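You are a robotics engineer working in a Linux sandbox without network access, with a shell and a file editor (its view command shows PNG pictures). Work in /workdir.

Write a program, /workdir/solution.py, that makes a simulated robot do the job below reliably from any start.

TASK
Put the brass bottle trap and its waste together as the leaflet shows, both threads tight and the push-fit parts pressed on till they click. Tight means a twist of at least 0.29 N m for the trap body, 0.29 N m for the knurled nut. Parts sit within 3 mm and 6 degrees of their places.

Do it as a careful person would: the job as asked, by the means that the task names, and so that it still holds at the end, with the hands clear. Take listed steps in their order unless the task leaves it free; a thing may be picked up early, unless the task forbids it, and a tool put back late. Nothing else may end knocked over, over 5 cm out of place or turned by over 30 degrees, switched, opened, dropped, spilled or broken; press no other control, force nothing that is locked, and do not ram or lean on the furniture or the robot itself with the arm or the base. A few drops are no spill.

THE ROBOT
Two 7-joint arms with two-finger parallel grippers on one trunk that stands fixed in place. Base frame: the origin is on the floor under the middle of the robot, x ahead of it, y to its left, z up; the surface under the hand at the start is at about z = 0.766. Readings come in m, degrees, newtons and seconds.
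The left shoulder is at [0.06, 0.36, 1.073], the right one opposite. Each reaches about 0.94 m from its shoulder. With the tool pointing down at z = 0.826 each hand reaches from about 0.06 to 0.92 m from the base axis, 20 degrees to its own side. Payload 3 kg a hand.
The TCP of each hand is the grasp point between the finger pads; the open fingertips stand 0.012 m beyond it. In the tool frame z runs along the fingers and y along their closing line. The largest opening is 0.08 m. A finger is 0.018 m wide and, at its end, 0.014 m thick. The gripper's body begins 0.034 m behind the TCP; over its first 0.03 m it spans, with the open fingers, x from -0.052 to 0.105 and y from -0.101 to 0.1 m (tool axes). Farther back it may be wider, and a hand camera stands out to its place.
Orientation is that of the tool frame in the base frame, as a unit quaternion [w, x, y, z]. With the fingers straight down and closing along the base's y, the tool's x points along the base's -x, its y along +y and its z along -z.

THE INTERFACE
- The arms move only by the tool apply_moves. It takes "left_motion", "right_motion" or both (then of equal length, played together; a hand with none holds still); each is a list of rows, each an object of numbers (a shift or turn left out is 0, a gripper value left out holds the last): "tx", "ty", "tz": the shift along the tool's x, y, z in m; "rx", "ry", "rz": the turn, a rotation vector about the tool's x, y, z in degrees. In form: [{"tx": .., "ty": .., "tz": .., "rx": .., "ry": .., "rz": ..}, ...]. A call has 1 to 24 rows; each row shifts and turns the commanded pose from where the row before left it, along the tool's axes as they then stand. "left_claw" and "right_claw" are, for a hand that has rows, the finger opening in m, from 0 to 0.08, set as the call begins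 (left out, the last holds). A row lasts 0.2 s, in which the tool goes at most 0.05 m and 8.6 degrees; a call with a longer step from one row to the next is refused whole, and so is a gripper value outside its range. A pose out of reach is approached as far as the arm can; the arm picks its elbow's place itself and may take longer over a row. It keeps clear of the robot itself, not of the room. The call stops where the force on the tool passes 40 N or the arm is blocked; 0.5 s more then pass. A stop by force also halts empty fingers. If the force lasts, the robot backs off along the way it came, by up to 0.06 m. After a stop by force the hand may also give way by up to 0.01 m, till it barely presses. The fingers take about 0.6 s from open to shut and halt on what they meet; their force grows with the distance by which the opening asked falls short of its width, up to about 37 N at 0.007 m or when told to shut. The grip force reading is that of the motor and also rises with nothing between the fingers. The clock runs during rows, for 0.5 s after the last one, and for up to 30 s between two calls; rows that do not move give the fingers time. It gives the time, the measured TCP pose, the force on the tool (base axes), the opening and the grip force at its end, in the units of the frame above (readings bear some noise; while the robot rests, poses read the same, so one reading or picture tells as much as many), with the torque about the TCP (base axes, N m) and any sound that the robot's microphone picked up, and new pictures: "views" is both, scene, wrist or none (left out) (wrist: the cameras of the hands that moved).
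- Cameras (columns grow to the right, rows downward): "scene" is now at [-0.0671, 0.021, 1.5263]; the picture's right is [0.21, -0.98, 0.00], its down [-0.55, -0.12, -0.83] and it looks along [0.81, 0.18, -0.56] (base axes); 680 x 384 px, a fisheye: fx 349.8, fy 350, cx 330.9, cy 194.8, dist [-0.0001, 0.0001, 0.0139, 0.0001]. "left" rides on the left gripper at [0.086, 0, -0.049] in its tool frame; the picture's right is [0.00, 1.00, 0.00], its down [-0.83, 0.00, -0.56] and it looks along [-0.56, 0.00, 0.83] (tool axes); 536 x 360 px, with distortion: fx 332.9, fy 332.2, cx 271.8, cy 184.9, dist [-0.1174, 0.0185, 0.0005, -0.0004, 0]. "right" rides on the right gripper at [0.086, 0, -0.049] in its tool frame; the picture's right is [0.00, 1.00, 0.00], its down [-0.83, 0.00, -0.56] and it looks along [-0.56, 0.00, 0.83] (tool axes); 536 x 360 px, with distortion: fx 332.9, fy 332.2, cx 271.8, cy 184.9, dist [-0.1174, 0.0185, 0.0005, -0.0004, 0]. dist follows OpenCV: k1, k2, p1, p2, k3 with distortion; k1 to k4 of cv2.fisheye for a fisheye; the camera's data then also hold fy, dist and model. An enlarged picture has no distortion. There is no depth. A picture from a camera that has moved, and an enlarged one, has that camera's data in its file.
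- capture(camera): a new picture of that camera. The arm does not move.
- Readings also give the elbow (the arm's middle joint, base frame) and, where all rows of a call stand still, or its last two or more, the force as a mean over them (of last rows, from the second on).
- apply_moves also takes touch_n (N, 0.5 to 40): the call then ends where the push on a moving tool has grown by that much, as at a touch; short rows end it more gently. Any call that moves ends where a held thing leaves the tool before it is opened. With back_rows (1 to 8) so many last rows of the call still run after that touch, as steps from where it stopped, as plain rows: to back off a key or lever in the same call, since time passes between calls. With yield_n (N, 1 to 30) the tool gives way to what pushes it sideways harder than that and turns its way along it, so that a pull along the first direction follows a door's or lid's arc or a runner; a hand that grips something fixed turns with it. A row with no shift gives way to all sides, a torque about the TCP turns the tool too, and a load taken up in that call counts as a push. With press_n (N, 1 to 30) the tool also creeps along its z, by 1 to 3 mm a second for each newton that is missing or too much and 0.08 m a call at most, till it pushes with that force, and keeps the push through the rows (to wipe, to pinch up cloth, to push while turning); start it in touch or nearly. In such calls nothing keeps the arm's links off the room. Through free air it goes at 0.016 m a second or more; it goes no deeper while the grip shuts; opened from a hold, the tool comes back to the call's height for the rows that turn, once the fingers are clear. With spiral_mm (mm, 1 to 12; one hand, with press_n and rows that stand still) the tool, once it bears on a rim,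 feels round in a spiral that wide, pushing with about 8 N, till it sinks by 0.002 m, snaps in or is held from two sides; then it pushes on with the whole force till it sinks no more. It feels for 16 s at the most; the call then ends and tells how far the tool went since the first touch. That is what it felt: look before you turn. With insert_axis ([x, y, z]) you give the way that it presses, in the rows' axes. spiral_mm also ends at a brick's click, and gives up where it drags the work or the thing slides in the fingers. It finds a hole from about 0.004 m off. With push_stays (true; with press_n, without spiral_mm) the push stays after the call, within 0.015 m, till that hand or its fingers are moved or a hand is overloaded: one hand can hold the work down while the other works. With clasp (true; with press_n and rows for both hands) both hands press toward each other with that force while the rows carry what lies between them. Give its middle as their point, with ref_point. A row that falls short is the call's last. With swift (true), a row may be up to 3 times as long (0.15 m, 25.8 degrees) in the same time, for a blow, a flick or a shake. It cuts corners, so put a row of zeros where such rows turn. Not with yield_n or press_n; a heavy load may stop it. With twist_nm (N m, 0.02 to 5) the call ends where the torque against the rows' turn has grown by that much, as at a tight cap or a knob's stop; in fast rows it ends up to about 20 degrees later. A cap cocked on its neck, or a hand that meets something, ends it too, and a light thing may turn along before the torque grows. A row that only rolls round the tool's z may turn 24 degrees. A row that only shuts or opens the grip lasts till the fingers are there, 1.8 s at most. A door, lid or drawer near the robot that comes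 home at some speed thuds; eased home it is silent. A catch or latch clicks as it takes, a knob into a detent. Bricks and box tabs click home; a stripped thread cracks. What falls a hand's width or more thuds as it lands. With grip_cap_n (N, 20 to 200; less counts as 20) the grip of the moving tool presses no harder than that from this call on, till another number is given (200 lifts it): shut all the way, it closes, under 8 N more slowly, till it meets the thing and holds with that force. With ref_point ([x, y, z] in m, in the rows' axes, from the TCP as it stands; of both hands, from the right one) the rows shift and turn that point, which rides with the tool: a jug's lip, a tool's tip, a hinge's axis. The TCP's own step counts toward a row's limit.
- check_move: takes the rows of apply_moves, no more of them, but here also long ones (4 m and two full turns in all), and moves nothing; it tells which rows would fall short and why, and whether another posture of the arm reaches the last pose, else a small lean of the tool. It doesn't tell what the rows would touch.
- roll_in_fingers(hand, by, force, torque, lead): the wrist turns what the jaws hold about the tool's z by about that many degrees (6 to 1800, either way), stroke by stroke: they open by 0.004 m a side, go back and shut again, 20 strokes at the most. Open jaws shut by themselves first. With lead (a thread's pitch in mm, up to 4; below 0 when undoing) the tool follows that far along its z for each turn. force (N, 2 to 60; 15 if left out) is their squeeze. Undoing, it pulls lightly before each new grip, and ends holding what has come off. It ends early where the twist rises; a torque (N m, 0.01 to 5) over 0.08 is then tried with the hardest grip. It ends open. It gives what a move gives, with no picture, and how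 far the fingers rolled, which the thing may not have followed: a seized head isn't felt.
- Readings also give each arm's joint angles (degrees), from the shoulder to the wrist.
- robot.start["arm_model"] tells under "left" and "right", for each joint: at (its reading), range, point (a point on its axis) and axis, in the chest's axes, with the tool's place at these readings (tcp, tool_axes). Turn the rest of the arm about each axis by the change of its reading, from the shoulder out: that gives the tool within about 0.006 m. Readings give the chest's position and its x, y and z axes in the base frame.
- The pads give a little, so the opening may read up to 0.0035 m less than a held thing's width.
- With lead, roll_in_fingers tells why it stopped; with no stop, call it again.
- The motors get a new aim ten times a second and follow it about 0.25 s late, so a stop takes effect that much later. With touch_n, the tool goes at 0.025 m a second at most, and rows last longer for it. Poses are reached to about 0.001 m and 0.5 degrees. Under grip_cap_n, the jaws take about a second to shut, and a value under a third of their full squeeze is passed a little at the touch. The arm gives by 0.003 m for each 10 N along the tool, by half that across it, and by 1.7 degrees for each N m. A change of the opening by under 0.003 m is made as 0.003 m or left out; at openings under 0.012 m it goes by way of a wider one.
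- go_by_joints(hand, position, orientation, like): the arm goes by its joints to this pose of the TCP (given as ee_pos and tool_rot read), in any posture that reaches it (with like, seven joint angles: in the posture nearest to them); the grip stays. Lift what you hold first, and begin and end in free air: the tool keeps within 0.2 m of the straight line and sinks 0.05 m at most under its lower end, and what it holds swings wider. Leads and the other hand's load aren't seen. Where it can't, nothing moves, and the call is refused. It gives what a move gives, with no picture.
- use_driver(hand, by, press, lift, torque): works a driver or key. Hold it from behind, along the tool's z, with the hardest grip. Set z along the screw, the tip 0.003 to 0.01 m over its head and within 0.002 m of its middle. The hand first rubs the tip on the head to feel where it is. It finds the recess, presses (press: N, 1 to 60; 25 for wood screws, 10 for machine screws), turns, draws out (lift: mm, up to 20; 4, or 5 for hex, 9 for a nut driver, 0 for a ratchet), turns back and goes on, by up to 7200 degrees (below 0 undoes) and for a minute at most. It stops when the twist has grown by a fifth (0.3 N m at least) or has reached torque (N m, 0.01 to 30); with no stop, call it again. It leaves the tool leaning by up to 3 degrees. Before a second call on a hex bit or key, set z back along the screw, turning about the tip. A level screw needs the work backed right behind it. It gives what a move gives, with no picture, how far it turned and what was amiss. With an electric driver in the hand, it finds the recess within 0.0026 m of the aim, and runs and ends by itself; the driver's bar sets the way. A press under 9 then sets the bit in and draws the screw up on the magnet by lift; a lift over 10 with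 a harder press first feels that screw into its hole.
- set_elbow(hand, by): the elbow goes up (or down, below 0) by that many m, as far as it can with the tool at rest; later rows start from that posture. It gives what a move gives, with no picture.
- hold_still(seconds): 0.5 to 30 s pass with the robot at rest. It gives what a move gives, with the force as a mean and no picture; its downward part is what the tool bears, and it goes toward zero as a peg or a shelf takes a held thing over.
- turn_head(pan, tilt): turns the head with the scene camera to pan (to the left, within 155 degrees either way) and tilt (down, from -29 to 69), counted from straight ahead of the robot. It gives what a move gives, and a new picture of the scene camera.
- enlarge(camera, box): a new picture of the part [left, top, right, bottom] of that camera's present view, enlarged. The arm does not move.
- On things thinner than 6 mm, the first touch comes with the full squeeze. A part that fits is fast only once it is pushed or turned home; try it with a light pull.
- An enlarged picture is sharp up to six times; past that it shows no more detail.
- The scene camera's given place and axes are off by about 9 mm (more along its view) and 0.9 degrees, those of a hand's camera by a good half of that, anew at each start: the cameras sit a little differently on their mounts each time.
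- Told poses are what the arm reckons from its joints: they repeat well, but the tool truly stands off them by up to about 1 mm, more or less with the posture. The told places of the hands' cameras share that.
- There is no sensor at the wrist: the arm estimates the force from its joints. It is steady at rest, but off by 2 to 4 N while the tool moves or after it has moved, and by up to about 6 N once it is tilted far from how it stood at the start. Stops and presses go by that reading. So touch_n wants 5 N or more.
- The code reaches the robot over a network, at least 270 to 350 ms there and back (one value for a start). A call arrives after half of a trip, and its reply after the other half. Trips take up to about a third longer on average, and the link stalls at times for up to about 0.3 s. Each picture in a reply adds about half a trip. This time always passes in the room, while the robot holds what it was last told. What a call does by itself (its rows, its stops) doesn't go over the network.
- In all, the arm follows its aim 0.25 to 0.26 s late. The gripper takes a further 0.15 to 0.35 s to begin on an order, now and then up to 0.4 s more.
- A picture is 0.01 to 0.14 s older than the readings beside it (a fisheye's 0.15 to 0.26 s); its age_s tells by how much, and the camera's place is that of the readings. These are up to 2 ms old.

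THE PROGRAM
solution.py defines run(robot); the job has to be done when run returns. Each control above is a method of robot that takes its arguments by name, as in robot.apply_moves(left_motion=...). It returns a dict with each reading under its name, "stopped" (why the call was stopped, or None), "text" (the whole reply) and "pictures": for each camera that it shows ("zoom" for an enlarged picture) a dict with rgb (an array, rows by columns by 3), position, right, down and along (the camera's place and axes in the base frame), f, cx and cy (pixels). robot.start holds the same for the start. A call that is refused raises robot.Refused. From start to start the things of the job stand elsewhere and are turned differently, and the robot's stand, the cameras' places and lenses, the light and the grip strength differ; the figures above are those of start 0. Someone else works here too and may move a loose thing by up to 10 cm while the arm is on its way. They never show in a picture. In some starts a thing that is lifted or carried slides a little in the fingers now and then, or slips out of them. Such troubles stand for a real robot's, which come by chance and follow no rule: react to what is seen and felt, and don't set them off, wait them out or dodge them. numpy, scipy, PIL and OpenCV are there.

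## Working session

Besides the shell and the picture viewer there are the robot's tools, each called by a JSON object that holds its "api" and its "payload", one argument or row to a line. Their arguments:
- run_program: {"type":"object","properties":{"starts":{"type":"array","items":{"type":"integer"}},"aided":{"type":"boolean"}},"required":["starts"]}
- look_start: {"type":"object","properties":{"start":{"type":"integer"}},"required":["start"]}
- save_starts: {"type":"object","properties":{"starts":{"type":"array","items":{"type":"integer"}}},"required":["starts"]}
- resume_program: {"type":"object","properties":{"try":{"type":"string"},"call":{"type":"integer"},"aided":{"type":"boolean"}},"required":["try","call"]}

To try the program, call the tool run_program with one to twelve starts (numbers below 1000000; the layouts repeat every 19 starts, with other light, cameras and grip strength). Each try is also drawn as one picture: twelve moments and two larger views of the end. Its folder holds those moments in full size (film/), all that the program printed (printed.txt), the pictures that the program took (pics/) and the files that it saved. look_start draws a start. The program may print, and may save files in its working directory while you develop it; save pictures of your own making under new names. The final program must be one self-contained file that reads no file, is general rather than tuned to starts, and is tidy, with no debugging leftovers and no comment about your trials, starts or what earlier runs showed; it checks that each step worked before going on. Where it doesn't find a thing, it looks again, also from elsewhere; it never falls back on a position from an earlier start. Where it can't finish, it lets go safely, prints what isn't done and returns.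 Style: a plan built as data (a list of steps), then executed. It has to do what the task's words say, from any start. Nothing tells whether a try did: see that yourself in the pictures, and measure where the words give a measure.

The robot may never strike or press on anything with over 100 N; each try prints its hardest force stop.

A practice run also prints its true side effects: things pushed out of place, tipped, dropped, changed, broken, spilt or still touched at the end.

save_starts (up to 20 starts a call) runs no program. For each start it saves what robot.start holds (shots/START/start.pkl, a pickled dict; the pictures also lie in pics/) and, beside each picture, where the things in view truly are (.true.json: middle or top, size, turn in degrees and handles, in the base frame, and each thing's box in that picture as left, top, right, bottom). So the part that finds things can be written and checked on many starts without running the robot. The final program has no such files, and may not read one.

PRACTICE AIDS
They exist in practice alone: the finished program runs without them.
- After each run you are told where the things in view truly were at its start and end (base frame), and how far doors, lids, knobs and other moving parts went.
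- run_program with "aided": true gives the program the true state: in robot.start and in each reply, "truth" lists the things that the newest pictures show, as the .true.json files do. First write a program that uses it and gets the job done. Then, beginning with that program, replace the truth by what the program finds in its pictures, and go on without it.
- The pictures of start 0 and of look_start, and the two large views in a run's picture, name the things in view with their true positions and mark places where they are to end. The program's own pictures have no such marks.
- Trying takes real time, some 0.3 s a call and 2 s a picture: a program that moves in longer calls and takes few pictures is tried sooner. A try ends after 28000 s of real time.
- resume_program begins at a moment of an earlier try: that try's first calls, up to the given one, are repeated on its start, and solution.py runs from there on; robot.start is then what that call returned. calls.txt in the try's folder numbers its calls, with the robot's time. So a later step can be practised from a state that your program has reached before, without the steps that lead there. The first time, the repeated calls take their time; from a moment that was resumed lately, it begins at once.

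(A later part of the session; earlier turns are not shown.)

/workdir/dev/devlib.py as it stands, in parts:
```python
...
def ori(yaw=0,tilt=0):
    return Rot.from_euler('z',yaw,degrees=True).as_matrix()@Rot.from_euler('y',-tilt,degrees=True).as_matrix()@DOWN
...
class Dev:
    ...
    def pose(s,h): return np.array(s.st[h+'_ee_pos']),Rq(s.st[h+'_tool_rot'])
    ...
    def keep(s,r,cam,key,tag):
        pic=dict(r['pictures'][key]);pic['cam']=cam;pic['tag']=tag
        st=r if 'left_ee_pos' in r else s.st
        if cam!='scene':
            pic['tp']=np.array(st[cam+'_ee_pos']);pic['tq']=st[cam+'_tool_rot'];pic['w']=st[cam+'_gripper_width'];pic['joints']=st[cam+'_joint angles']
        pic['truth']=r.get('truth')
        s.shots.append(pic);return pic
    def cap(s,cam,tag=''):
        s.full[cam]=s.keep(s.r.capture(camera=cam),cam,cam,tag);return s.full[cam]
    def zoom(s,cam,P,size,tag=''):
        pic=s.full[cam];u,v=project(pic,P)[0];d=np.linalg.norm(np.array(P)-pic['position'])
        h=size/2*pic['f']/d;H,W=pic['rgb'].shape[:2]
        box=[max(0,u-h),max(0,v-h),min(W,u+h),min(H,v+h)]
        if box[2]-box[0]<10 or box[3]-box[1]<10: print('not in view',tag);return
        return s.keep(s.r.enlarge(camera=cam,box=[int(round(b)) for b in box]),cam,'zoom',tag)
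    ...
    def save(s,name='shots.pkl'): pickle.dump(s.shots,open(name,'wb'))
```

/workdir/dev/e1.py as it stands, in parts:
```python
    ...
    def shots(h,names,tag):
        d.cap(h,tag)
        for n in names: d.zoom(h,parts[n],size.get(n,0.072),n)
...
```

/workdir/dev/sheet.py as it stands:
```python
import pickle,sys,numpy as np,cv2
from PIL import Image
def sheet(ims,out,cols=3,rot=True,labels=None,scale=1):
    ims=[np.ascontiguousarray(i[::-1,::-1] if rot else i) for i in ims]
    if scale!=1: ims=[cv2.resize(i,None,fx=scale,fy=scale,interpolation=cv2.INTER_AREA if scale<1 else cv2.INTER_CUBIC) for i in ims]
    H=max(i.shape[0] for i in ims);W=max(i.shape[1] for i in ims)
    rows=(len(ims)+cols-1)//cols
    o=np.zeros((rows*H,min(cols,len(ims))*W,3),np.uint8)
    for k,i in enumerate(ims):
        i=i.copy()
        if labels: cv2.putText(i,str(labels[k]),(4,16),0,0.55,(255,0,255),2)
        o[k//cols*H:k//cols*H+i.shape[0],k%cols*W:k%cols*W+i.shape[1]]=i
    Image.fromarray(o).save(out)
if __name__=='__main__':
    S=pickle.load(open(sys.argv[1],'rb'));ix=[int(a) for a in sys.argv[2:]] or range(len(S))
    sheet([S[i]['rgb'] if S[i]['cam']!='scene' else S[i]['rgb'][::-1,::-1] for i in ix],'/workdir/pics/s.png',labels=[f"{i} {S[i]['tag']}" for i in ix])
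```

```bash
cd /workdir; sh(){ sed -e 's/ q \[[^]]*\]//' -e 's/stopped in row \([0-9]*\) ([a-z]* hand): the force on the tool changed by as much as was asked[^[]*/TOUCH \1 /' -e 's/stop None//' -e 's/ \[\]$//' $1 | cut -c1-260; }; sh runs/015_start4/printed.txt | head -45; echo; head -14 runs/015_start7/printed.txt | cut -c1-200; sh runs/015_start3/printed.txt | sed -n '18,50p'
```

```text
B [0.583 0.075]
 right t 2.1 p [0.5328, -0.1405, 0.8262] F [1.7, -1.1, 0.8] M [0.15, 0.12, 0.01] w 0.0701 0.1 
 right t 3.8 p [0.5337, -0.1399, 0.7945] F [1.4, -1.3, 0.6] M [0.01, 0.13, 0.05] w 0.0701 0.1 
 right t 4.8 p [0.532, -0.1407, 0.7963] F [1.5, -1.8, -0.5] M [0.24, 0.1, 0.02] w 0.0701 0.1 
grip right t 7.2 p [0.5325, -0.1403, 0.7964] F [1.0, -1.9, -0.2] M [0.23, 0.09, -0.13] w 0.0525 19.3 
 right t 9.7 p [0.5327, -0.1408, 0.8547] F [1.5, -1.4, -0.2] M [0.21, 0.21, 0.0] w 0.0322 0.0 stop stopped in row 4 (right hand): the held thing left the tool; the commanded pose is now the measured one
 right t 12.0 p [0.5331, -0.0503, 0.8583] F [1.0, -1.5, -0.2] M [0.19, 0.12, 0.14] w 0.001 0.0 
 right t 13.7 p [0.533, -0.0504, 0.8427] F [2.0, -2.5, 2.2] M [0.27, 0.31, 0.1] w 0.001 0.1 
 right t 14.7 p [0.5329, -0.0505, 0.8426] F [1.6, -2.6, 1.2] M [0.29, 0.23, 0.09] w 0.001 0.0 
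seat right t 18.1 p [0.5331, -0.0502, 0.8367] F [1.7, -2.0, 1.7] M [0.14, 0.12, 0.12] w 0.0006 0.1 stop TOUCH 13
 right t 19.8 p [0.5341, -0.0499, 0.8382] F [1.5, -2.3, -0.5] M [0.17, 0.25, -0.09] w 0.0379 0.1 stop stopped in row 1 (right hand): the force on the tool passed its limit at 40 N (the readings are from after the stop); the commanded pose is now the measured o
 right t 20.9 p [0.5322, -0.0504, 0.8734] F [2.2, -0.3, 0.5] M [-0.04, 0.29, -0.02] w 0.0187 0.0 
TRUTH [('white seal', [0.534, -0.14, 0.787], -90.0, 3, [0.782, 0.792])]
 right t 23.8 p [0.5315, -0.2308, 0.8769] F [0.3, -0.8, 0.2] M [0.1, 0.13, 0.06] w 0.0718 0.1 
 right t 25.0 p [0.534, -0.2298, 0.827] F [0.7, -0.8, 1.3] M [-0.01, 0.02, 0.04] w 0.0718 0.1 
 right t 26.6 p [0.5323, -0.2302, 0.7964] F [0.3, -2.3, -0.4] M [0.18, 0.08, -0.04] w 0.0718 0.1 
 right t 27.7 p [0.5327, -0.23, 0.7967] F [0.9, -1.6, -0.6] M [0.2, 0.16, -0.06] w 0.0718 0.0 
grip right t 29.7 p [0.5325, -0.2302, 0.7966] F [0.4, -1.1, -0.5] M [0.15, 0.05, 0.01] w 0.0565 44.4 
 right t 31.3 p [0.5333, -0.2309, 0.8661] F [0.8, -1.9, -1.7] M [0.18, 0.16, -0.02] w 0.0565 43.6 
 right t 33.6 p [0.534, -0.0498, 0.8663] F [1.0, -1.6, -2.8] M [0.16, 0.12, 0.08] w 0.0565 43.2 
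 right t 35.0 p [0.5329, -0.0506, 0.8525] F [1.4, -1.6, -0.1] M [-0.05, 0.31, 0.04] w 0.0565 44.2 
 right t 36.0 p [0.5327, -0.0505, 0.8534] F [1.7, -1.1, -0.1] M [0.02, 0.32, 0.08] w 0.0565 43.8 
flange push8 right t 42.1 p [0.533, -0.0502, 0.8357] F [2.1, -1.4, 1.0] M [-0.15, 0.25, 0.01] w 0.0565 44.1 stop TOUCH 23
flange push16 right t 45.0 p [0.533, -0.0502, 0.8357] F [2.9, -0.9, 0.5] M [0.03, 0.3, 0.1] w 0.0565 44.0 stop TOUCH 10
flange push28 right t 49.5 p [0.5338, -0.0508, 0.8312] F [1.5, -2.8, 1.8] M [0.13, 0.25, -0.04] w 0.0563 43.0 stop TOUCH 18 ['heard: snap']
 right t 51.4 p [0.5328, -0.0503, 0.8312] F [3.2, -1.4, 0.2] M [0.14, 0.37, -0.11] w 0.0723 0.0 
 right t 52.7 p [0.5327, -0.0505, 0.8729] F [1.8, -0.4, -0.8] M [0.06, 0.13, -0.03] w 0.0723 0.1 
TRUTH [('white seal', [0.534, -0.14, 0.787], -90.0, 3, [0.783, 0.792]), ('waste flange', [0.531, -0.05, 0.822], -90.0, 0, [0.813, 0.831])]
 right t 54.7 p [0.6185, -0.0404, 0.8787] F [0.9, -1.5, -0.3] M [0.23, 0.1, 0.02] w 0.0403 0.1 
 right t 55.7 p [0.6183, -0.0399, 0.8401] F [1.5, -0.9, -0.3] M [0.07, 0.14, 0.02] w 0.0403 0.1 
 right t 57.4 p [0.6174, -0.0402, 0.8082] F [-0.4, -1.9, 0.2] M [-0.03, -0.01, -0.02] w 0.0403 0.1 
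 right t 58.4 p [0.6176, -0.0405, 0.8091] F [-0.2, -1.4, -1.2] M [0.22, 0.08, 0.11] w 0.0403 0.0 
grip right t 59.9 p [0.6176, -0.0406, 0.8089] F [-0.4, -1.4, -1.0] M [0.22, 0.02, 0.0] w 0.0 31.4 
 right t 61.7 p [0.6182, -0.04, 0.8886] F [1.2, -1.1, -1.2] M [-0.04, 0.25, 0.05] w 0.0 30.3 
 right t 63.2 p [0.5327, -0.0502, 0.8845] F [0.5, -2.4, 0.6] M [0.22, 0.06, 0.12] w 0.0 30.9 
 right t 64.6 p [0.5329, -0.0501, 0.8713] F [0.2, -1.1, 1.4] M [0.12, 0.03, 0.04] w 0.0 30.9 
 right t 65.7 p [0.5328, -0.0501, 0.8731] F [0.7, -0.1, 0.1] M [0.01, 0.09, -0.14] w 0.0 30.6 
hair push8 right t 71.8 p [0.5329, -0.05, 0.8488] F [1.2, -1.1, 0.3] M [0.07, 0.21, 0.05] w 0.0 30.8 
hair push16 right t 75.3 p [0.5329, -0.05, 0.8436] F [1.1, -1.9, 1.2] M [0.05, 0.22, -0.02] w 0.0 31.2 stop TOUCH 13
hair push28 right t 78.8 p [0.533, -0.05, 0.8437] F [1.8, -2.7, 1.0] M [0.24, 0.32, -0.06] w 0.0 31.0 stop TOUCH 13
 right t 80.7 p [0.5332, -0.0499, 0.8437] F [2.6, -2.2, -0.2] M [0.26, 0.28, -0.07] w 0.04 0.1 
 right t 82.0 p [0.5326, -0.0506, 0.8917] F [1.4, -1.1, -0.6] M [0.08, 0.15, -0.03] w 0.04 0.1 
TRUTH [('hair catcher', [0.566, -0.08, 0.793], -97.0, 0, [0.775, 0.811]), ('waste flange', [0.531, -0.05, 0.822], -90.0, 0, [0.813, 0.831])]
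 right t 84.4 p [0.6198, -0.2055, 0.8946] F [0.4, -0.9, -0.9] M [0.02, 0.03, -0.11] w 0.0701 0.0 
 right t 85.7 p [0.6191, -0.2052, 0.8248] F [0.7, -1.3, 0.0] M [0.23, 0.13, -0.15] w 0.0701 0.0 

B [0.583 0.025]
gj left t 2.6 p [0.5826, 0.0242, 1.0107] q [-0.419, -0.437, 0.758, -0.242] F [-0.5, -0.9, -2.0] M [-0.17, 0.34, 0.09] w 0.08 0.0 stop None []
   q [50.9, 30.1, -39.9, 101.0, 71.2, 92.4, 48.1] [0.2359, 0.2281, 1.3152]
 left t 4.1 p [0.5837, 0.0253, 0.9296] q [-0.42, -0.437, 0.758, -0.243] F [0.1, -0.5, -0.3] M [-0.25, 0.2, 0.12] w 0.08 0.2 stop None []
back left t 7.6 p [0.5832, 0.0254, 0.9293] q [0.262, 0.738, -0.469, 0.409] F [1.0, -1.1, -0.5] M [0.03, 0.42, -0.08] w 0.08 0.0 stop None []
   q [63.9, 21.0, -36.5, 126.4, 117.4, 42.3, 46.4] [0.1811, 0.224, 1.344]
back left t 9.9 p [0.5834, 0.0248, 0.9298] q [0.042, 0.871, -0.075, 0.483] F [1.0, -0.8, -1.1] M [0.04, 0.43, -0.22] w 0.08 0.1 stop None []
   q [102.8, 53.6, -65.8, 113.8, 163.9, 3.4, 74.8] [0.0719, 0.0762, 1.233]
fwd left t 15.1 p [0.5832, 0.0248, 0.9298] q [-0.419, -0.437, 0.758, -0.242] F [-0.1, -0.9, -0.8] M [-0.15, 0.2, 0.18] w 0.08 0.1 stop None []
   q [66.4, 53.1, -63.2, 100.8, 91.8, 107.0, 39.9] [0.238, 0.1371, 1.2329]
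back left t 17.5 p [0.5836, 0.0254, 0.9295] q [0.259, 0.739, -0.469, 0.408] F [0.8, 0.1, -1.2] M [-0.23, 0.43, -0.08] w 0.08 0.0 stop None []
   q [93.9, 41.4, -70.0, 129.0, 125.5, 61.0, 58.3] [0.1219, 0.1249, 1.291]
back left t 19.9 p [0.583, 0.0251, 0.9289] q [0.041, 0.872, -0.074, 0.482] F [0.4, -1.5, -0.5] M [0.32, 0.29, -0.2] w 0.08 0.1 stop None []
   q [104.5, 56.3, -66.3, 114.8, 156.5, 4.5, 85.2] [0.0632, 0.0688, 1.2208]
grip left t 31.1 p [0.6832, 0.1397, 0.8423] F [-0.6, 0.1, 0.6] M [-0.09, -0.36, -0.02] w 0.04 41.7 
 left t 33.1 p [0.683, 0.1381, 0.9427] F [0.4, -0.7, -5.0] M [0.27, -0.12, -0.12] w 0.04 41.8 
 left t 35.3 p [0.5847, -0.0252, 0.9428] F [0.5, 0.3, -4.3] M [-0.06, -0.17, -0.1] w 0.04 41.9 
 left t 37.3 p [0.5843, -0.0256, 0.9426] F [0.4, -0.1, -3.9] M [-0.05, -0.08, 0.01] w 0.04 42.5 
 left t 39.0 p [0.5827, -0.0255, 0.9298] F [0.1, -1.0, -4.4] M [0.22, -0.12, 0.16] w 0.04 42.9 
 left t 40.0 p [0.5829, -0.0255, 0.9296] F [0.4, -1.0, -4.3] M [0.2, -0.16, 0.2] w 0.04 41.8 
touch left t 43.2 p [0.5831, -0.0252, 0.9195] F [-1.6, -0.1, -4.4] M [0.02, -0.08, 0.01] w 0.04 42.4 stop TOUCH 12
turn0 left t 48.0 p [0.5832, -0.0253, 0.9189] F [-0.3, -0.3, -5.8] M [0.05, -0.25, 0.01] w 0.04 41.9 
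total 119.58618181314341
 left t 54.5 p [0.5839, -0.0246, 0.9195] F [-0.3, -0.7, -0.9] M [-0.05, -0.17, 0.05] w 0.05 0.0 
 left t 56.2 p [0.582, -0.0262, 0.9187] F [-0.6, -0.6, -0.2] M [-0.04, -0.28, 0.16] w 0.05 0.1 
grip left t 58.1 p [0.5834, -0.0252, 0.9186] F [2.3, 1.9, -0.6] M [-0.02, -0.26, -0.07] w 0.0407 41.8 
 left t 59.2 p [0.5834, -0.0252, 0.9186] F [2.3, 1.9, -0.6] M [-0.01, -0.25, -0.08] w 0.0407 42.2 
turn1 left t 67.2 p [0.5834, -0.0248, 0.9172] F [4.8, 0.6, 0.6] M [0.09, -0.22, 0.06] w 0.0407 41.5 
total 359.1721143763474
 left t 71.7 p [0.5827, -0.026, 0.9182] F [1.4, -0.6, 0.3] M [0.07, -0.07, 0.07] w 0.0507 0.1 
 left t 72.7 p [0.5825, -0.0256, 0.9174] F [1.6, -0.6, 0.5] M [0.21, 0.0, 0.03] w 0.0507 0.1 
grip left t 75.0 p [0.5831, -0.0251, 0.9175] F [1.5, -0.5, 0.3] M [0.13, 0.05, 0.01] w 0.0407 42.0 
 left t 76.0 p [0.5831, -0.0251, 0.9175] F [1.4, -0.7, 0.3] M [0.15, 0.03, 0.01] w 0.0407 41.9 
turn2 left t 82.8 p [0.583, -0.0254, 0.9162] F [1.3, -0.1, 0.6] M [-0.03, -0.13, -0.1] w 0.0407 42.2 
total 599.738907450869
 left t 88.3 p [0.5827, -0.0251, 0.9169] F [0.6, -0.4, 0.1] M [0.11, 0.05, -0.05] w 0.0507 0.0 
 left t 89.3 p [0.5828, -0.0257, 0.9162] F [0.6, -0.7, 0.0] M [-0.05, 0.05, -0.09] w 0.0507 0.1 
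grip left t 91.2 p [0.5832, -0.0259, 0.9166] F [3.5, -1.8, -0.5] M [0.06, -0.16, 0.03] w 0.04 42.1 
 left t 92.2 p [0.5832, -0.0259, 0.9166] F [0.6, -0.7, 1.5] M [0.11, -0.22, -0.02] w 0.04 42.4 
turn3 left t 98.8 p [0.5836, -0.0245, 0.9153] F [3.6, 1.9, -0.1] M [0.02, 0.03, -0.02] w 0.04 41.4 
total 839.8367996936572
 left t 103.3 p [0.5831, -0.0255, 0.9154] F [2.2, 0.5, -0.8] M [-0.01, 0.12, -0.08] w 0.05 0.1 
 left t 104.3 p [0.583, -0.0255, 0.9154] F [1.8, 0.2, -0.9] M [-0.09, 0.02, -0.01] w 0.05 0.1 
grip left t 106.0 p [0.5833, -0.0254, 0.9155] F [1.9, 0.1, -0.8] M [0.01, -0.14, -0.03] w 0.0407 41.7 
 left t 107.0 p [0.5833, -0.0254, 0.9155] F [1.9, 0.3, -0.8] M [-0.12, -0.1, 0.02] w 0.0407 41.6 
turn4 left t 113.8 p [0.5834, -0.025, 0.9141] F [1.7, -0.2, -0.3] M [0.12, -0.07, 0.04] w 0.0407 42.1 
total 1080.247614676858
```

```bash
cd /workdir
python3 - <<'E'
import sys;sys.path.insert(0,'dev')
from sheet import *
S=[s for s in pickle.load(open('runs/015_start7/shots.pkl','rb')) if s['tag']=='side']
sheet([s['rgb'] for s in S],'pics/s.png',cols=2,rot=False)
E
```

```text
(no output)
```

View /workdir/pics/s.png

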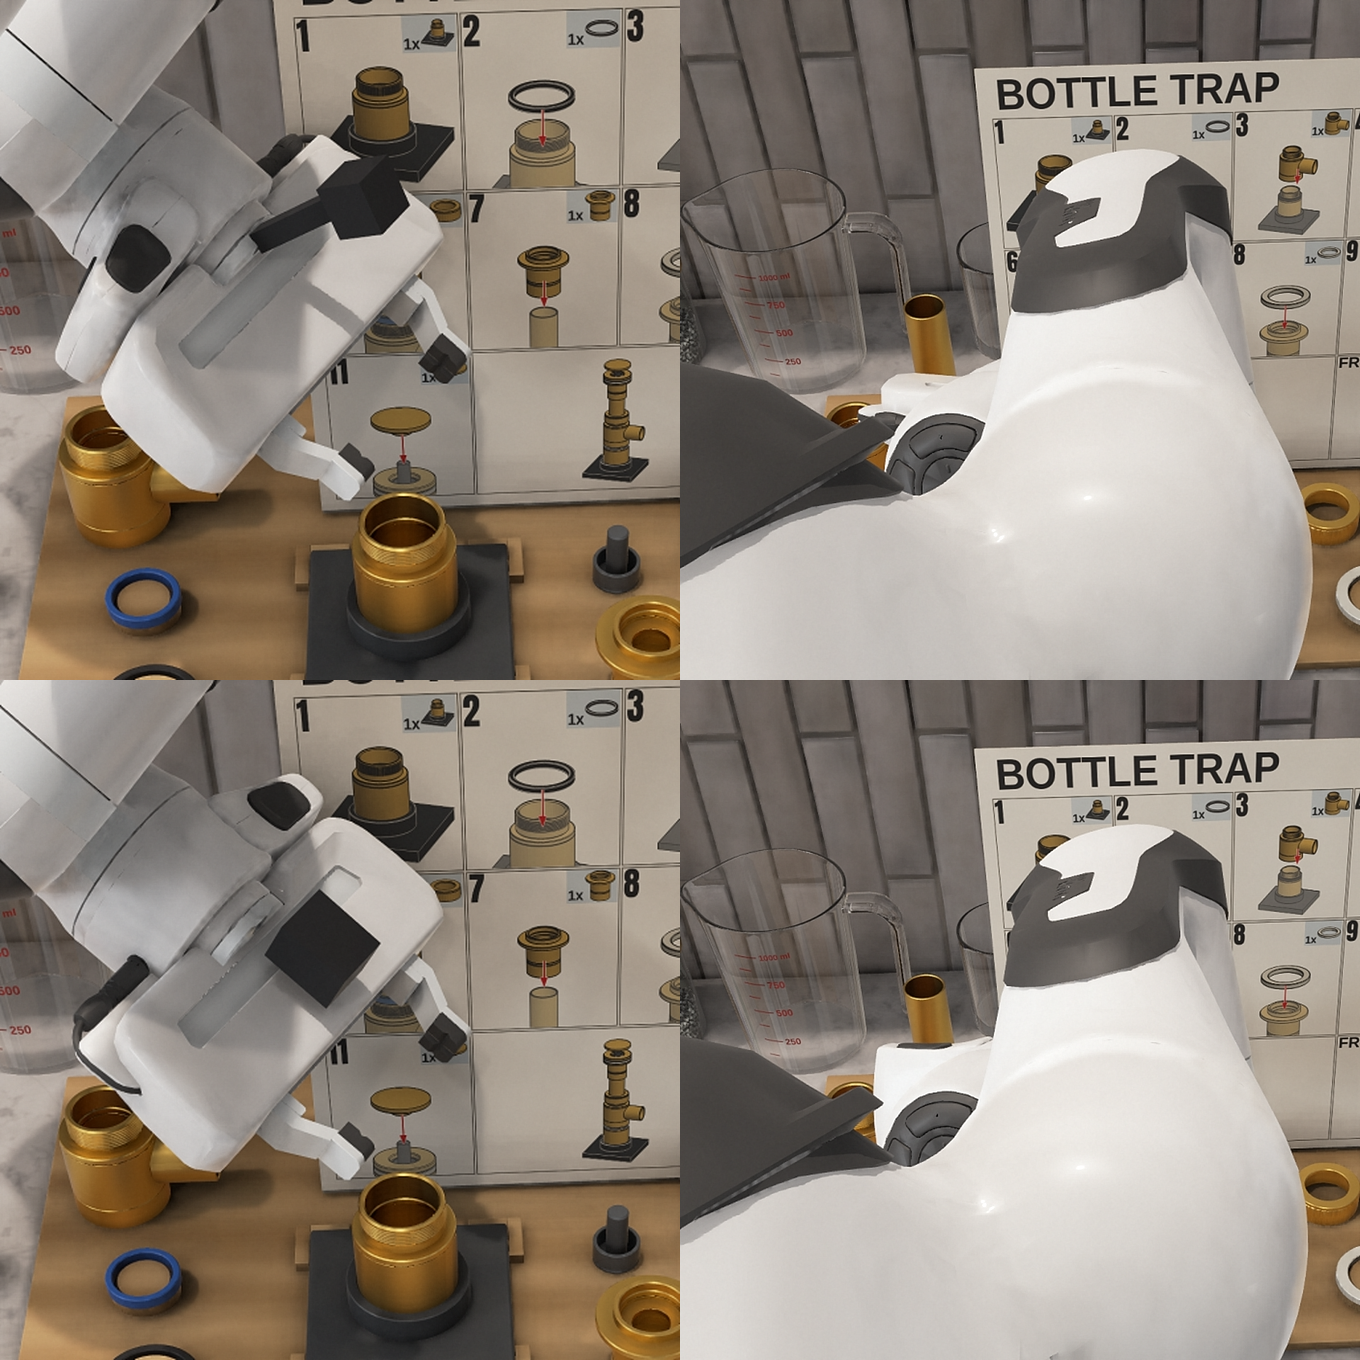

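```bash
cd /workdir; python3 - <<'E'
import json,glob,numpy as np
U={}
for f in glob.glob('shots/*/pics/*.true.json'):
    s=int(f.split('/')[1])%19
    B={0:(.583,.125),2:(.583,.125),1:(.583,.075),4:(.583,.075),10:(.583,.075),3:(.583,-.025),5:(.683,.025),11:(.683,.025),6:(.683,.125),12:(.683,.125),7:(.583,.025),13:(.583,.025),16:(.583,.025),8:(.633,.075),14:(.633,.075),17:(.633,.075),9:(.683,.075),15:(.683,.075),18:(.683,.075)}[s]
    for t in json.load(open(f))['things']:
        k=(t['name'],round(t['centre'][0]-B[0],2),round(t['centre'][1]-B[1],2))
        U[k]=(t['size'],round(t['foot_top_z'][1]-.775,3))
for k,v in sorted(U.items(),key=lambda k:k[0][2]): print(k,v)
E
python3 - <<'E'
import sys;sys.path.insert(0,'/workdir/dev')
from sheet import *
S=pickle.load(open('/workdir/runs/015_start0/shots.pkl','rb'))+pickle.load(open('/workdir/runs/015_start8/shots.pkl','rb'))
S=[s for s in S if s['cam']!='scene']
sheet([s['rgb'] for s in S][:15],'/workdir/pics/s.png',labels=[s['tag'] for s in S])
E
```

```text
('waste flange', -0.05, -0.31) ([0.057, 0.057, 0.018], 0.018)
('waste flange', -0.05, -0.3) ([0.057, 0.057, 0.018], 0.018)
('waste dome', 0.04, -0.28) ([0.054, 0.054, 0.017], 0.017)
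('white seal', -0.05, -0.22) ([0.057, 0.057, 0.006], 0.014)
('white seal', -0.05, -0.21) ([0.057, 0.057, 0.006], 0.014)
('knurled nut', 0.04, -0.19) ([0.049, 0.049, 0.019], 0.019)
('bottle trap leaflet', 0.15, -0.16) ([0.42, 0.115, 0.296], 0.296)
('hair catcher', 0.04, -0.12) ([0.026, 0.026, 0.036], 0.036)
('waste body', -0.05, -0.12) ([0.057, 0.057, 0.05], 0.05)
('hair catcher', 0.03, -0.12) ([0.026, 0.026, 0.036], 0.036)
('hair catcher', 0.04, -0.11) ([0.026, 0.026, 0.036], 0.036)
('hair catcher', 0.03, -0.11) ([0.026, 0.026, 0.036], 0.036)
('bottle trap board', 0.05, -0.08) ([0.58, 0.31, 0.027], 0.018)
('bottle trap board', 0.06, -0.08) ([0.58, 0.31, 0.027], 0.018)
('inlet tube', -0.15, -0.04) ([0.031, 0.031, 0.11], 0.022)
('trap bottle', 0.0, 0.0) ([0.11, 0.11, 0.083], 0.083)
('hair catcher', -0.15, 0.03) ([0.026, 0.026, 0.036], 0.02)
('inlet tube', 0.18, 0.11) ([0.031, 0.031, 0.11], 0.11)
('inlet tube', 0.17, 0.11) ([0.031, 0.031, 0.11], 0.11)
('black seal', -0.05, 0.14) ([0.053, 0.053, 0.005], 0.013)
('blue washer', 0.02, 0.14) ([0.039, 0.039, 0.007], 0.015)
('black seal', -0.06, 0.14) ([0.053, 0.053, 0.005], 0.013)
('trap body', 0.1, 0.15) ([0.084, 0.053, 0.066], 0.066)
('blue washer', 0.02, 0.15) ([0.039, 0.039, 0.007], 0.015)
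('measuring jug', 0.27, 0.22) ([0.173, 0.12, 0.145], 0.136)
('wad of toilet paper', 0.04, 0.25) ([0.047, 0.046, 0.04], 0.037)
('wad of toilet paper', -0.05, 0.26) ([0.052, 0.038, 0.037], 0.031)
('lid', 0.02, 0.33) ([0.072, 0.072, 0.01], 0.044)
('face cream jar', 0.02, 0.33) ([0.064, 0.064, 0.049], 0.04)
('lid', 0.02, 0.34) ([0.072, 0.072, 0.01], 0.044)
('face cream jar', 0.02, 0.34) ([0.064, 0.064, 0.049], 0.04)
('salts scoop', 0.13, 0.35) ([0.149, 0.049, 0.03], 0.021)
('toothbrush', -0.06, 0.4) ([0.19, 0.015, 0.017], 0.008)
('toothbrush', -0.06, 0.41) ([0.19, 0.015, 0.017], 0.008)
```

View /workdir/pics/s.png

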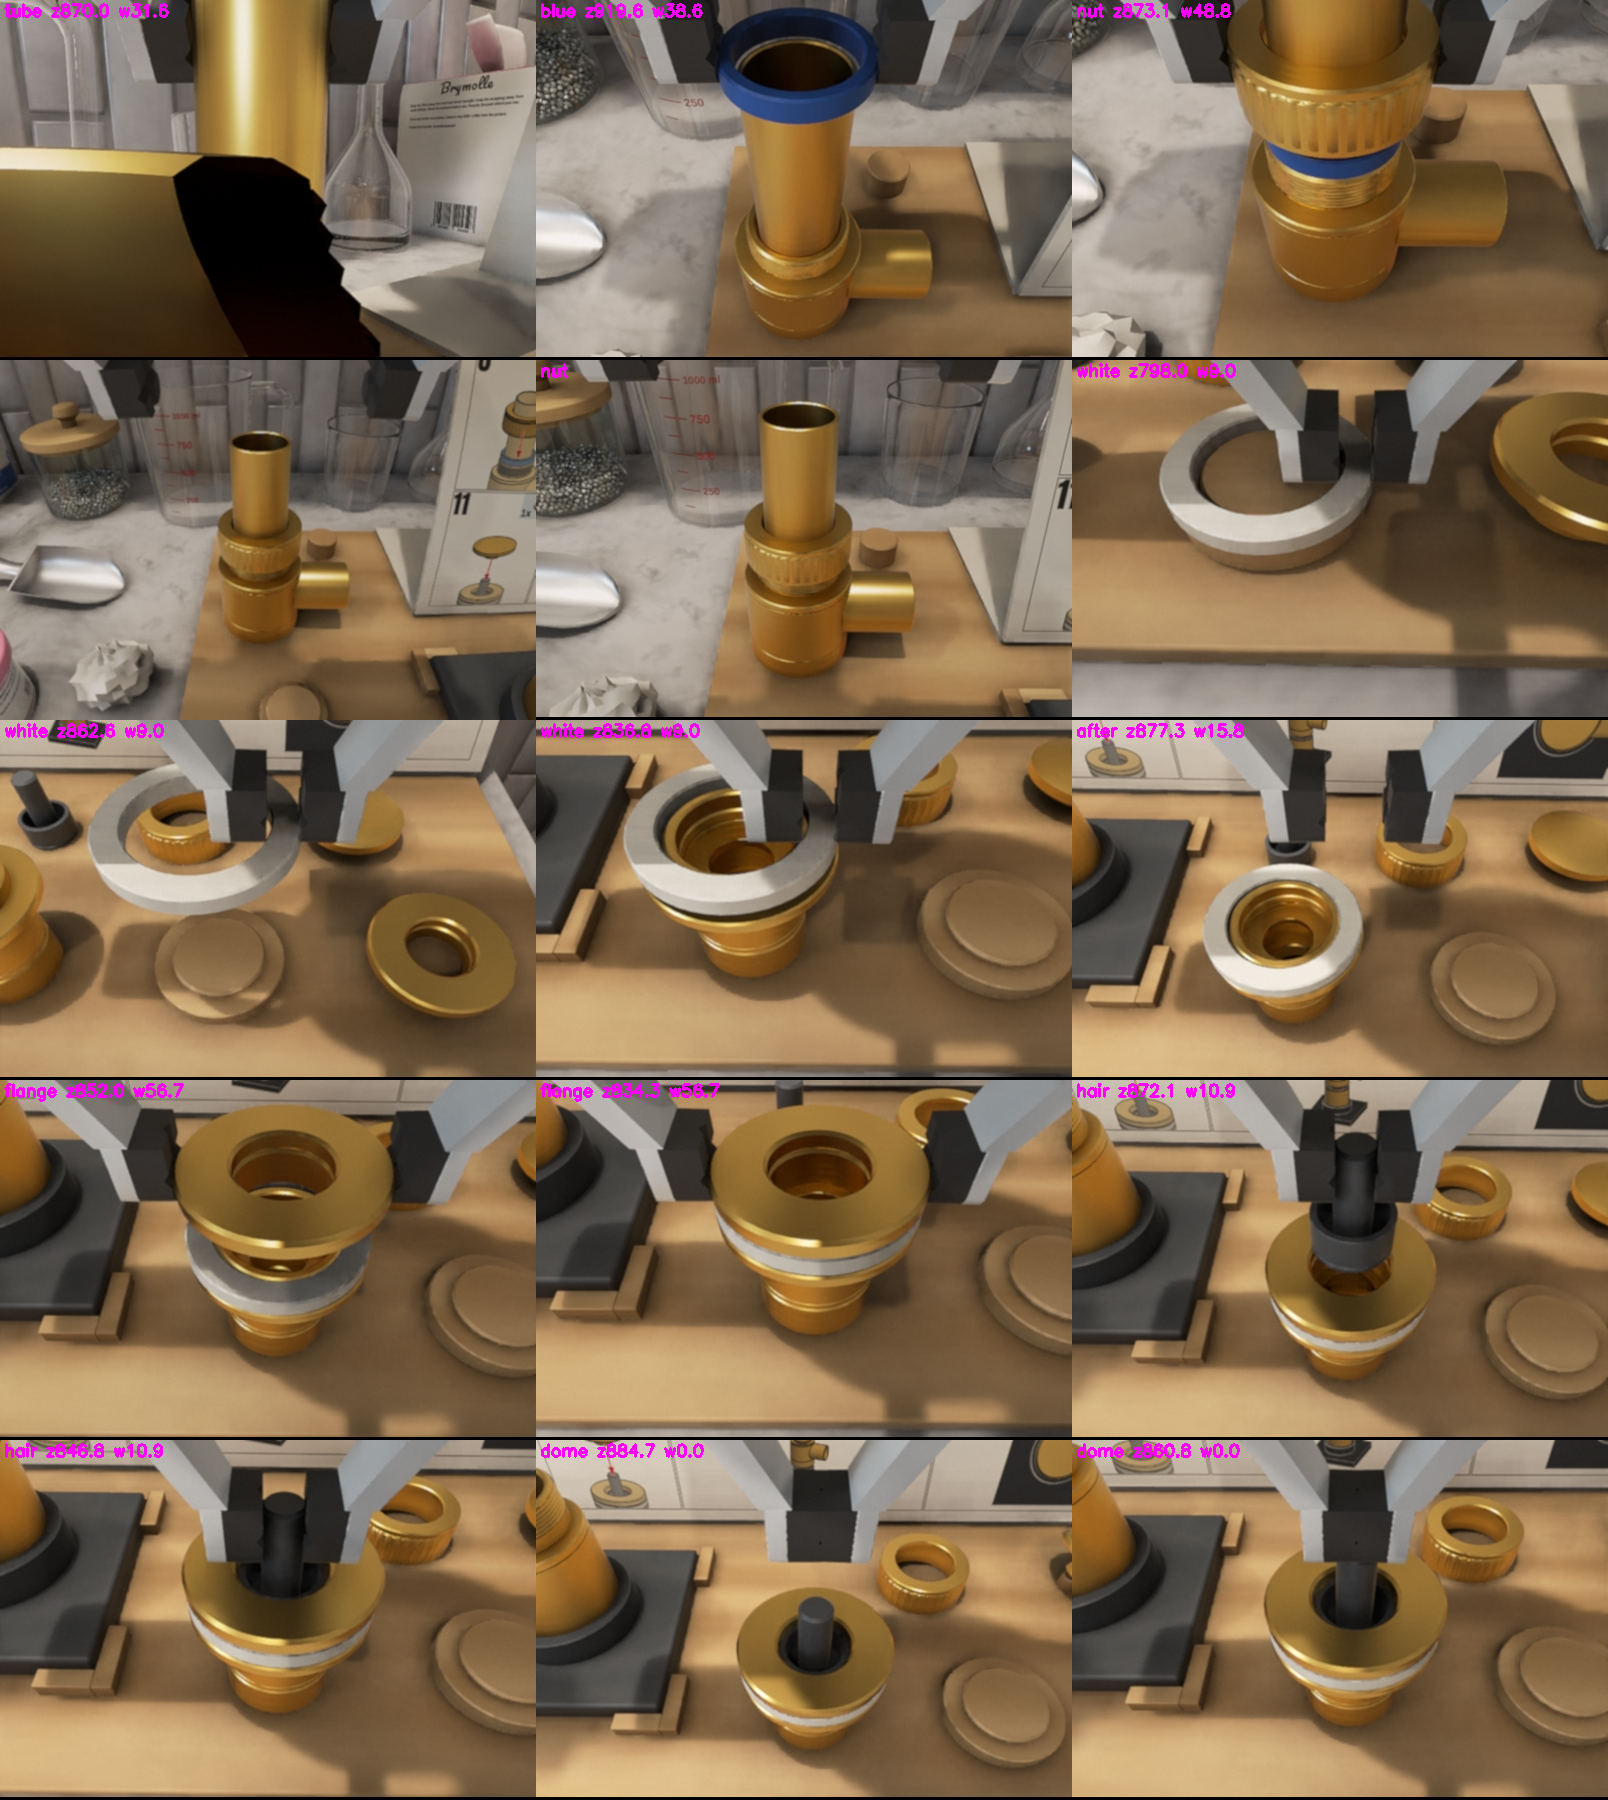

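```bash
cd /workdir
cat > dev/e5.py <<'E'
FL=np.diag([-1,-1,1.])
def quat(R):
    q=Rot.from_matrix(R).as_quat();return [float(q[3]),float(q[0]),float(q[1]),float(q[2])]
class D2(Dev):
    def brief(s,h,tag=''):
        st=s.st;p,R=s.pose(h);e=(p-s.cmd[h][0])*1e3;a=np.degrees(Rot.from_matrix(R@s.cmd[h][1].T).as_rotvec())
        extra=[l[:150] for l in st['text'].split('\n') if not l.startswith(('left_','right_','clock','chest','head','left joints allow','right joints allow','stops so far','stopped in'))]
        print(tag,h[0],st['clock'],st[h+'_ee_pos'],'e',e.round(1).tolist(),a.round(1).tolist(),'F',st[h+'_wrist_force'],'M',st[h+'_moment'],'w',st[h+'_gripper_width'],(st['stopped'] or '')[11:90],extra or '')
    def rows(s,h,rows,claw=None,tag='',**kw):
        if claw is not None: kw[h+'_claw']=claw
        p0,R0=p,R=s.cmd[h]
        for r in rows:
            p=p+R@[r.get(k,0) for k in('tx','ty','tz')];R=R@Rot.from_rotvec(np.radians([r.get(k,0) for k in('rx','ry','rz')])).as_matrix()
        s.st=s.r.apply_moves(**{h+'_motion':rows},**kw);m=s.pose(h);stop=s.st['stopped'] or ''
        if "row's line" in stop:
            u=(p-p0)/np.linalg.norm(p-p0);p=p0+u*(u@(m[0]-p0))
        elif stop or 'out of reach' in s.st['text'] or 'press_n' in kw: p,R=m
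        s.cmd[h]=(p,R);s.brief(h,tag);return s.st
    def mv(s,h,p,R=None,step=0.045,claw=None,tag='',still=0,**kw):
        p0,R0=s.cmd[h]
        if R is None: R=R0
        p=np.array(p,float);rv=Rot.from_matrix(R0.T@R).as_rotvec()
        n=int(max(np.linalg.norm(p-p0)/step,np.degrees(np.linalg.norm(rv))/8.5))+1;rows=[];Rc=R0
        for i in range(n):
            t=Rc.T@(p-p0)/n; r=np.degrees(rv/n)
            rows.append(dict(tx=t[0],ty=t[1],tz=t[2],rx=r[0],ry=r[1],rz=r[2]));Rc=Rc@Rot.from_rotvec(rv/n).as_matrix()
        rows+=[dict(tx=0)]*still
        for i in range(0,len(rows),24):
            s.rows(h,rows[i:i+24],claw,tag,**kw)
            if s.st['stopped']: break
    def gj(s,h,p,R,like,tag='gj'):
        s.st=s.r.go_by_joints(hand=h,position=[float(v) for v in p],orientation=quat(R),like=like);s.cmd[h]=(np.array(p,float),R);s.brief(h,tag);print('   q',s.st[h+'_joint angles'])
def run(robot):
    d=D2(robot);V=ori(0,0);SG={'left':1,'right':-1}
    def park(h,z=1.08): d.mv(h,[0.36,0.40*SG[h] if h=='left' else -0.37,z],V,claw=0.08)
    park('left');park('right')
    r=robot.turn_head(pan=0,tilt=48);d.full['scene']=d.keep(r,'scene','scene','head')
    T={t['name']:t for t in r['truth']}
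    B=np.array(T['black seal']['centre'][:2])-[-.055,.135];B=B.round(3);print('B',B,list(r.keys()))
    for box in ([100,60,330,290],[230,60,460,290],[360,60,590,290],[140,40,540,330]): d.keep(robot.enlarge(camera='scene',box=box),'scene','zoom','survey')
    def P(x,y,z): return np.array([B[0]+x,B[1]+y-0.0003,z])
    def zm(h,tag,box=[110,130,434,346]):
        r=robot.enlarge(camera=h,box=box);d.keep(r,h,'zoom',tag);return r
    def look(h,p,tag,size=0.11):
        tp,R=d.pose(h);c=R.T@(np.array(p)-tp)-[0.086,0,-0.049];x,y,z=c[1],c@[-.8274,0,-.5616],c@[-.5616,0,.8274]
        u,v,s=272+333*x/z,185+333*y/z,size/2*333/z
        return zm(h,tag,[int(max(0,u-1.3*s)),int(max(0,v-s)),int(min(536,u+1.3*s)),int(min(360,v+s))])
    def show(r,*names): print('TRUTH',[(t['name'],t['centre'],t['yaw'],t['tilt'],t['foot_top_z']) for t in r['truth'] if t['name'] in names])
    def where(r,name):
        t=[t for t in r['truth'] if t['name']==name];return t[0] if t else None
    def down(h,n,s,**kw):
        v=d.cmd[h][1].T@[0,0,-s];return d.rows(h,[dict(tx=v[0],ty=v[1],tz=v[2])]*n,**kw)
    def shut(h,cap=200): d.rows(h,[dict(tx=0)],claw=0,tag='grip',grip_cap_n=cap)
    def opn(h,w): d.rows(h,[dict(tx=0)],claw=w,tag='open')
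    def spin(h,c,deg,n,dz=0,pre=0,post=0,**kw):
        p,R=d.cmd[h];Z=Rot.from_euler('z',-deg/n,degrees=True).as_matrix();a=p-np.r_[c,p[2]];t=R.T@(Z@a-a+[0,0,-dz/n]);v=R.T@[0,0,-deg/n]
        return d.rows(h,[dict(tx=0)]*pre+[dict(tx=t[0],ty=t[1],tz=t[2],rx=v[0],ry=v[1],rz=v[2])]*n+[dict(tx=0)]*post,**kw)
    def calib(h):
        off=np.array([-.03,.03*SG[h],0]) if h=='right' else np.zeros(3)
        for yaw,z,o in ((-60,.94,0),(60,.94,0),(0,.99,-.05),(0,.895,0)):
            d.mv(h,P(o,0,z)+off,ori(yaw+(-20 if h=='left' else 20),0),still=1);look(h,P(0,0,.835),'cal',0.11)
        if h=='left':
            d.mv(h,P(0,0,.878),V,claw=0.03);down(h,16,.001,touch_n=6,tag='rim');d.mv(h,P(0,0,.95),V)
    HOME={'black seal':(-.055,.135),'blue washer':(.022,.145),'trap body':(.1,.1645),'inlet tube':(.175,.11),'hair catcher':(.035,-.115),'knurled nut':(.037,-.19),'waste body':(-.05,-.125),'white seal':(-.05,-.215),'waste flange':(-.05,-.305),'waste dome':(.037,-.28)}
    GRIP={'black seal':(.8005,.016),'blue washer':(.7955,.052),'trap body':(.8415,.06),'inlet tube':(.867,.05),'hair catcher':(.808,.035),'knurled nut':(.7905,.065),'waste body':(.820,.075),'white seal':(.8005,.018),'waste flange':(.7965,.072),'waste dome':(.792,.07)}
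    def pick(h,name,R=V,z=None):
        gz,w=GRIP[name];p=P(*HOME[name],gz);wall='seal' in name;e=np.array([0,-.0236,0])*wall
        zz=max(d.cmd[h][0][2],gz+.08)
        d.mv(h,np.r_[p[:2],zz],R,claw=w);d.mv(h,p+[0,0,.08],R,still=1);r=look(h,p-[0,0,.012],name,0.13 if 'tube' in name or 'trap' in name else .085);t=where(r,name)
        if t and name!='trap body' and np.hypot(*(t['centre'][:2]-p[:2]))>.002:
            print('MOVED',t);p[:2]=t['centre'][:2];p[2]+=t['foot_top_z'][0]-(.783 if wall or 'blue' in name else .775)
        d.mv(h,p+e+[0,0,.02],R);d.mv(h,p+e-[0,0,.006*wall],R,step=.002 if wall else .005,touch_n=6,tag='down')
        shut(h,20 if wall else 200);g=d.pose(h)[0]-p+[0,0,gz]
        d.mv(h,np.r_[(p+e)[:2],z],R,step=.03,tag='lift')
        if d.st['stopped'] or d.st[h+'_gripper_width']<.002:
            show(robot.capture(camera='scene'),name);raise RuntimeError('lost '+name)
        return g
    def over(h,name,g,z,R=V):
        d.mv(h,P(g[0],g[1],d.cmd[h][0][2]),R,step=.03);d.mv(h,P(g[0],g[1],z+.03),R,still=1);zm(h,'hold '+name)
        d.mv(h,P(g[0],g[1],z+.003),R,step=.01)
    def after(h,w,*names,up=.07):
        opn(h,w);z=d.cmd[h][0][2];d.mv(h,d.cmd[h][0]+[0,0,up],still=1);show(look(h,P(0,0,z-.03),'after '+names[0],.12),*names)
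    def fine(h,c,goal,n=14,step=1.5):
        m0=d.st[h+'_moment'][2]
        for j in range(n):
            spin(h,c,step,1,post=2,tag='fine')
            if d.st[h+'_moment'][2]-m0>goal: return True
    def chain(phase,mode):
        h='left';calib(h);c=P(0,0,0)[:2]
        g=pick(h,'black seal',z=.905);over(h,'black',g,.873);down(h,12,.0008,touch_n=6,tag='neck');after(h,.014,'black seal')
        g=pick(h,'trap body',z=.955);over(h,'body',g,.925)
        if phase: d.rows(h,[dict(rz=-phase/6)]*6)
        down(h,16,.001,touch_n=8,tag='touch');yaw=phase;total=-phase
        for k in range(8):
            n=int((yaw+120)/10);y0=d.cmd[h][1]
            spin(h,c,n*10,n,dz=.0015*n/36,twist_nm=.35,tag='turn%d'%k);stop=d.st['stopped']
            Rn=d.pose(h)[1];y=np.degrees(np.arctan2(-Rn[1,0],-Rn[0,0]));total+=yaw-y;print('total',total)
            show(zm(h,'turn'),'trap body')
            if stop: break
            if mode=='roll' and total>800: break
            d.rows(h,[dict(tx=0)]*3+[dict(rz=-24)]*9,claw=.05);d.mv(h,np.r_[c,d.cmd[h][0][2]],ori(120,0));shut(h);yaw=120
        if mode=='roll':
            opn(h,.05);d.mv(h,np.r_[c,d.cmd[h][0][2]],V)
            for k in range(2):
                d.st=robot.roll_in_fingers(hand=h,by=500,force=35,torque=.36,lead=1.5);d.cmd[h]=d.pose(h);d.brief(h,'roll');print(d.st['text'][-400:]);show(zm(h,'turn'),'trap body')
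        else:
            opn(h,.05);shut(h);fine(h,c,.36)
        after(h,.05,'trap body');d.mv(h,d.cmd[h][0],V) if abs(Rot.from_matrix(d.cmd[h][1].T@V).magnitude())<2.5 else None
        R=ori(-20,35);d.mv(h,P(.05,.12,1.0),R);g=pick(h,'inlet tube',R,z=1.035);over(h,'tube',g,.912+g[2]-.775,R)
        down(h,24,.0022,touch_n=10,tag='tube');down(h,20,.001,touch_n=30,tag='tube push');after(h,.05,'inlet tube')
        d.mv(h,P(0,.1,1.04),V);g=pick(h,'blue washer',z=1.025);over(h,'blue',g,.978+g[2]-.783);down(h,24,.002,touch_n=12,tag='blue');after(h,.052,'blue washer','inlet tube',up=.1)
        park('left');h='right';d.mv(h,P(0,-.19,1.0),V);g=pick(h,'knurled nut',z=1.03);over(h,'nut',g,.978+g[2]-.775);down(h,24,.002,touch_n=12,tag='nut');after(h,.065,'knurled nut','blue washer',up=.1)
        park('right');h='left';tilt=62;O=lambda y:ori(y,tilt)@FL;zt=.921
        pos=lambda y,z:np.r_[c,z]-.004*O(y)[:,2]*[1,1,0]
        d.gj(h,pos(-130,1.03),O(-130),[50,40,-45,90,70,100,40]);d.mv(h,pos(-130,.99),claw=.07);d.mv(h,pos(-130,zt),step=.005,touch_n=8,tag='side');show(zm(h,'side'),'knurled nut','trap body')
        total=0
        for k in range(18):
            spin(h,c,-100,12,tag='back');d.mv(h,pos(-30,zt-total*.0015/360),O(-30));shut(h);print('   q',d.st[h+'_joint angles'])
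            a=12 if mode!='slow' or total<600 else 24
            spin(h,c,100,a,dz=.0005+.0015*100/360,twist_nm=.35,tag='nut%d'%k);stop=d.st['stopped']
            Rn=d.pose(h)[1];y=np.degrees(np.arctan2(Rn[1,2],Rn[0,2]));total+=-30-y;print('total',total)
            if stop:
                opn(h,.07);show(zm(h,'nutturn'),'knurled nut','trap body');shut(h);ok=fine(h,c,.36,8);opn(h,.07);show(zm(h,'nutturn'),'knurled nut','trap body')
                if ok: break
                d.mv(h,pos(-130,zt-total*.0015/360),O(-130),step=.0005)
            else:
                opn(h,.07)
                if k%3==0: show(zm(h,'nutturn'),'knurled nut','trap body')
        if mode=='strip':
            shut(h)
            for j in range(14):
                spin(h,c,3,1,post=2,tag='strip')
                if j%2: show(zm(h,'nutturn'),'knurled nut','trap body')
            opn(h,.07)
        d.mv(h,d.cmd[h][0]+[0,0,.11],step=.02);d.gj(h,[.4,.35,1.1],V,[0,-20,0,130,0,70,0]);h='right';d.mv(h,P(0,-.19,1.0),V)
        g=pick(h,'waste body',z=1.07);over(h,'waste',g,.978+g[2]-.775);down(h,24,.002,touch_n=10,tag='waste');down(h,20,.001,touch_n=20,tag='push');down(h,20,.001,touch_n=31,tag='push')
        foot=d.pose(h)[0][2]-g[2]+.775;after(h,.075,'waste body');print('foot',foot);d.mv(h,d.cmd[h][0]+[0,-.1,0])
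        g=pick(h,'white seal',z=foot+.1);over(h,'white',g,foot+.065);down(h,12,.0008,touch_n=6,tag='collar');after(h,.016,'white seal',up=.05);d.mv(h,d.cmd[h][0]+[0,-.1,0])
        g=pick(h,'waste flange',z=foot+.105);over(h,'flange',g,foot+.05+g[2]-.775);down(h,20,.001,touch_n=10,tag='flange');down(h,20,.001,touch_n=31,tag='push');after(h,.072,'waste flange',up=.05);d.mv(h,d.cmd[h][0]+[0,-.1,0])
        g=pick(h,'hair catcher',z=foot+.12);over(h,'hair',g,foot+.056+g[2]-.775);down(h,24,.001,touch_n=10,tag='hair');after(h,.035,'hair catcher',up=.05);d.mv(h,d.cmd[h][0]+[0,-.1,0])
        g=pick(h,'waste dome',z=foot+.125);over(h,'dome',g,foot+.074+g[2]-.775);down(h,24,.001,touch_n=8,tag='dome');down(h,20,.001,touch_n=16,tag='push');down(h,20,.001,touch_n=31,tag='push');after(h,.07,'waste dome','hair catcher',up=.05)
        park(h,1.12);d.cap('scene');d.zoom('scene',P(0,0,.91),.35,'end')
    def data(height):
        for h,names in(('left',['black seal','blue washer','trap body']),('right',['knurled nut','waste body','white seal','waste flange','hair catcher','waste dome'])):
            calib(h)
            for n in names:
                if n in T and T[n]['tilt']>5:
                    p=np.array(T[n]['centre']);d.mv(h,np.r_[p[:2],.95],V);d.mv(h,p+[0,0,.08],V,still=1);look(h,p,'lying '+n);d.mv(h,p+[0,0,.17]);continue
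                try: pick(h,n,z=GRIP[n][0]+height)
                except RuntimeError as e: print(e)
                opn(h,.08 if 'seal' not in n else .016);d.rows(h,[dict(tx=0)]*4);r=zm(h,'dropped '+n,[0,0,536,360]);show(r,n);t=where(r,n)
                if t: look(h,t['centre'],'dropped '+n,.1)
            if h=='left' and 'inlet tube' in T:
                p=np.array(T['inlet tube']['centre']);d.mv(h,np.r_[p[:2]-[.06*(p[2]>.8),0],.97],ori(-15,12),still=1);look(h,p,'inlet tube',.15)
            park(h)
        for box in ([100,60,330,290],[230,60,460,290],[360,60,590,290],[140,40,540,330]): d.keep(robot.enlarge(camera='scene',box=box),'scene','zoom','survey2')
    k=tuple(B);odd=any(T[n]['tilt']>5 for n in('inlet tube','hair catcher') if n in T)
    try:
        if odd: data(.12)
        elif k==(.583,.125): chain(0,'slow')
        elif k==(.583,.075): chain(70,'roll')
        elif k==(.583,.025): chain(-100,'strip')
        elif k==(.583,-.025): chain(30,'plain')
        else: data(.2 if B[1]>.05 else .15)
    except RuntimeError as e: print(e)
    finally: d.save()
E
cat dev/devlib.py dev/e5.py > solution.py; python3 -m py_compile solution.py
```

```text
(no output)
```

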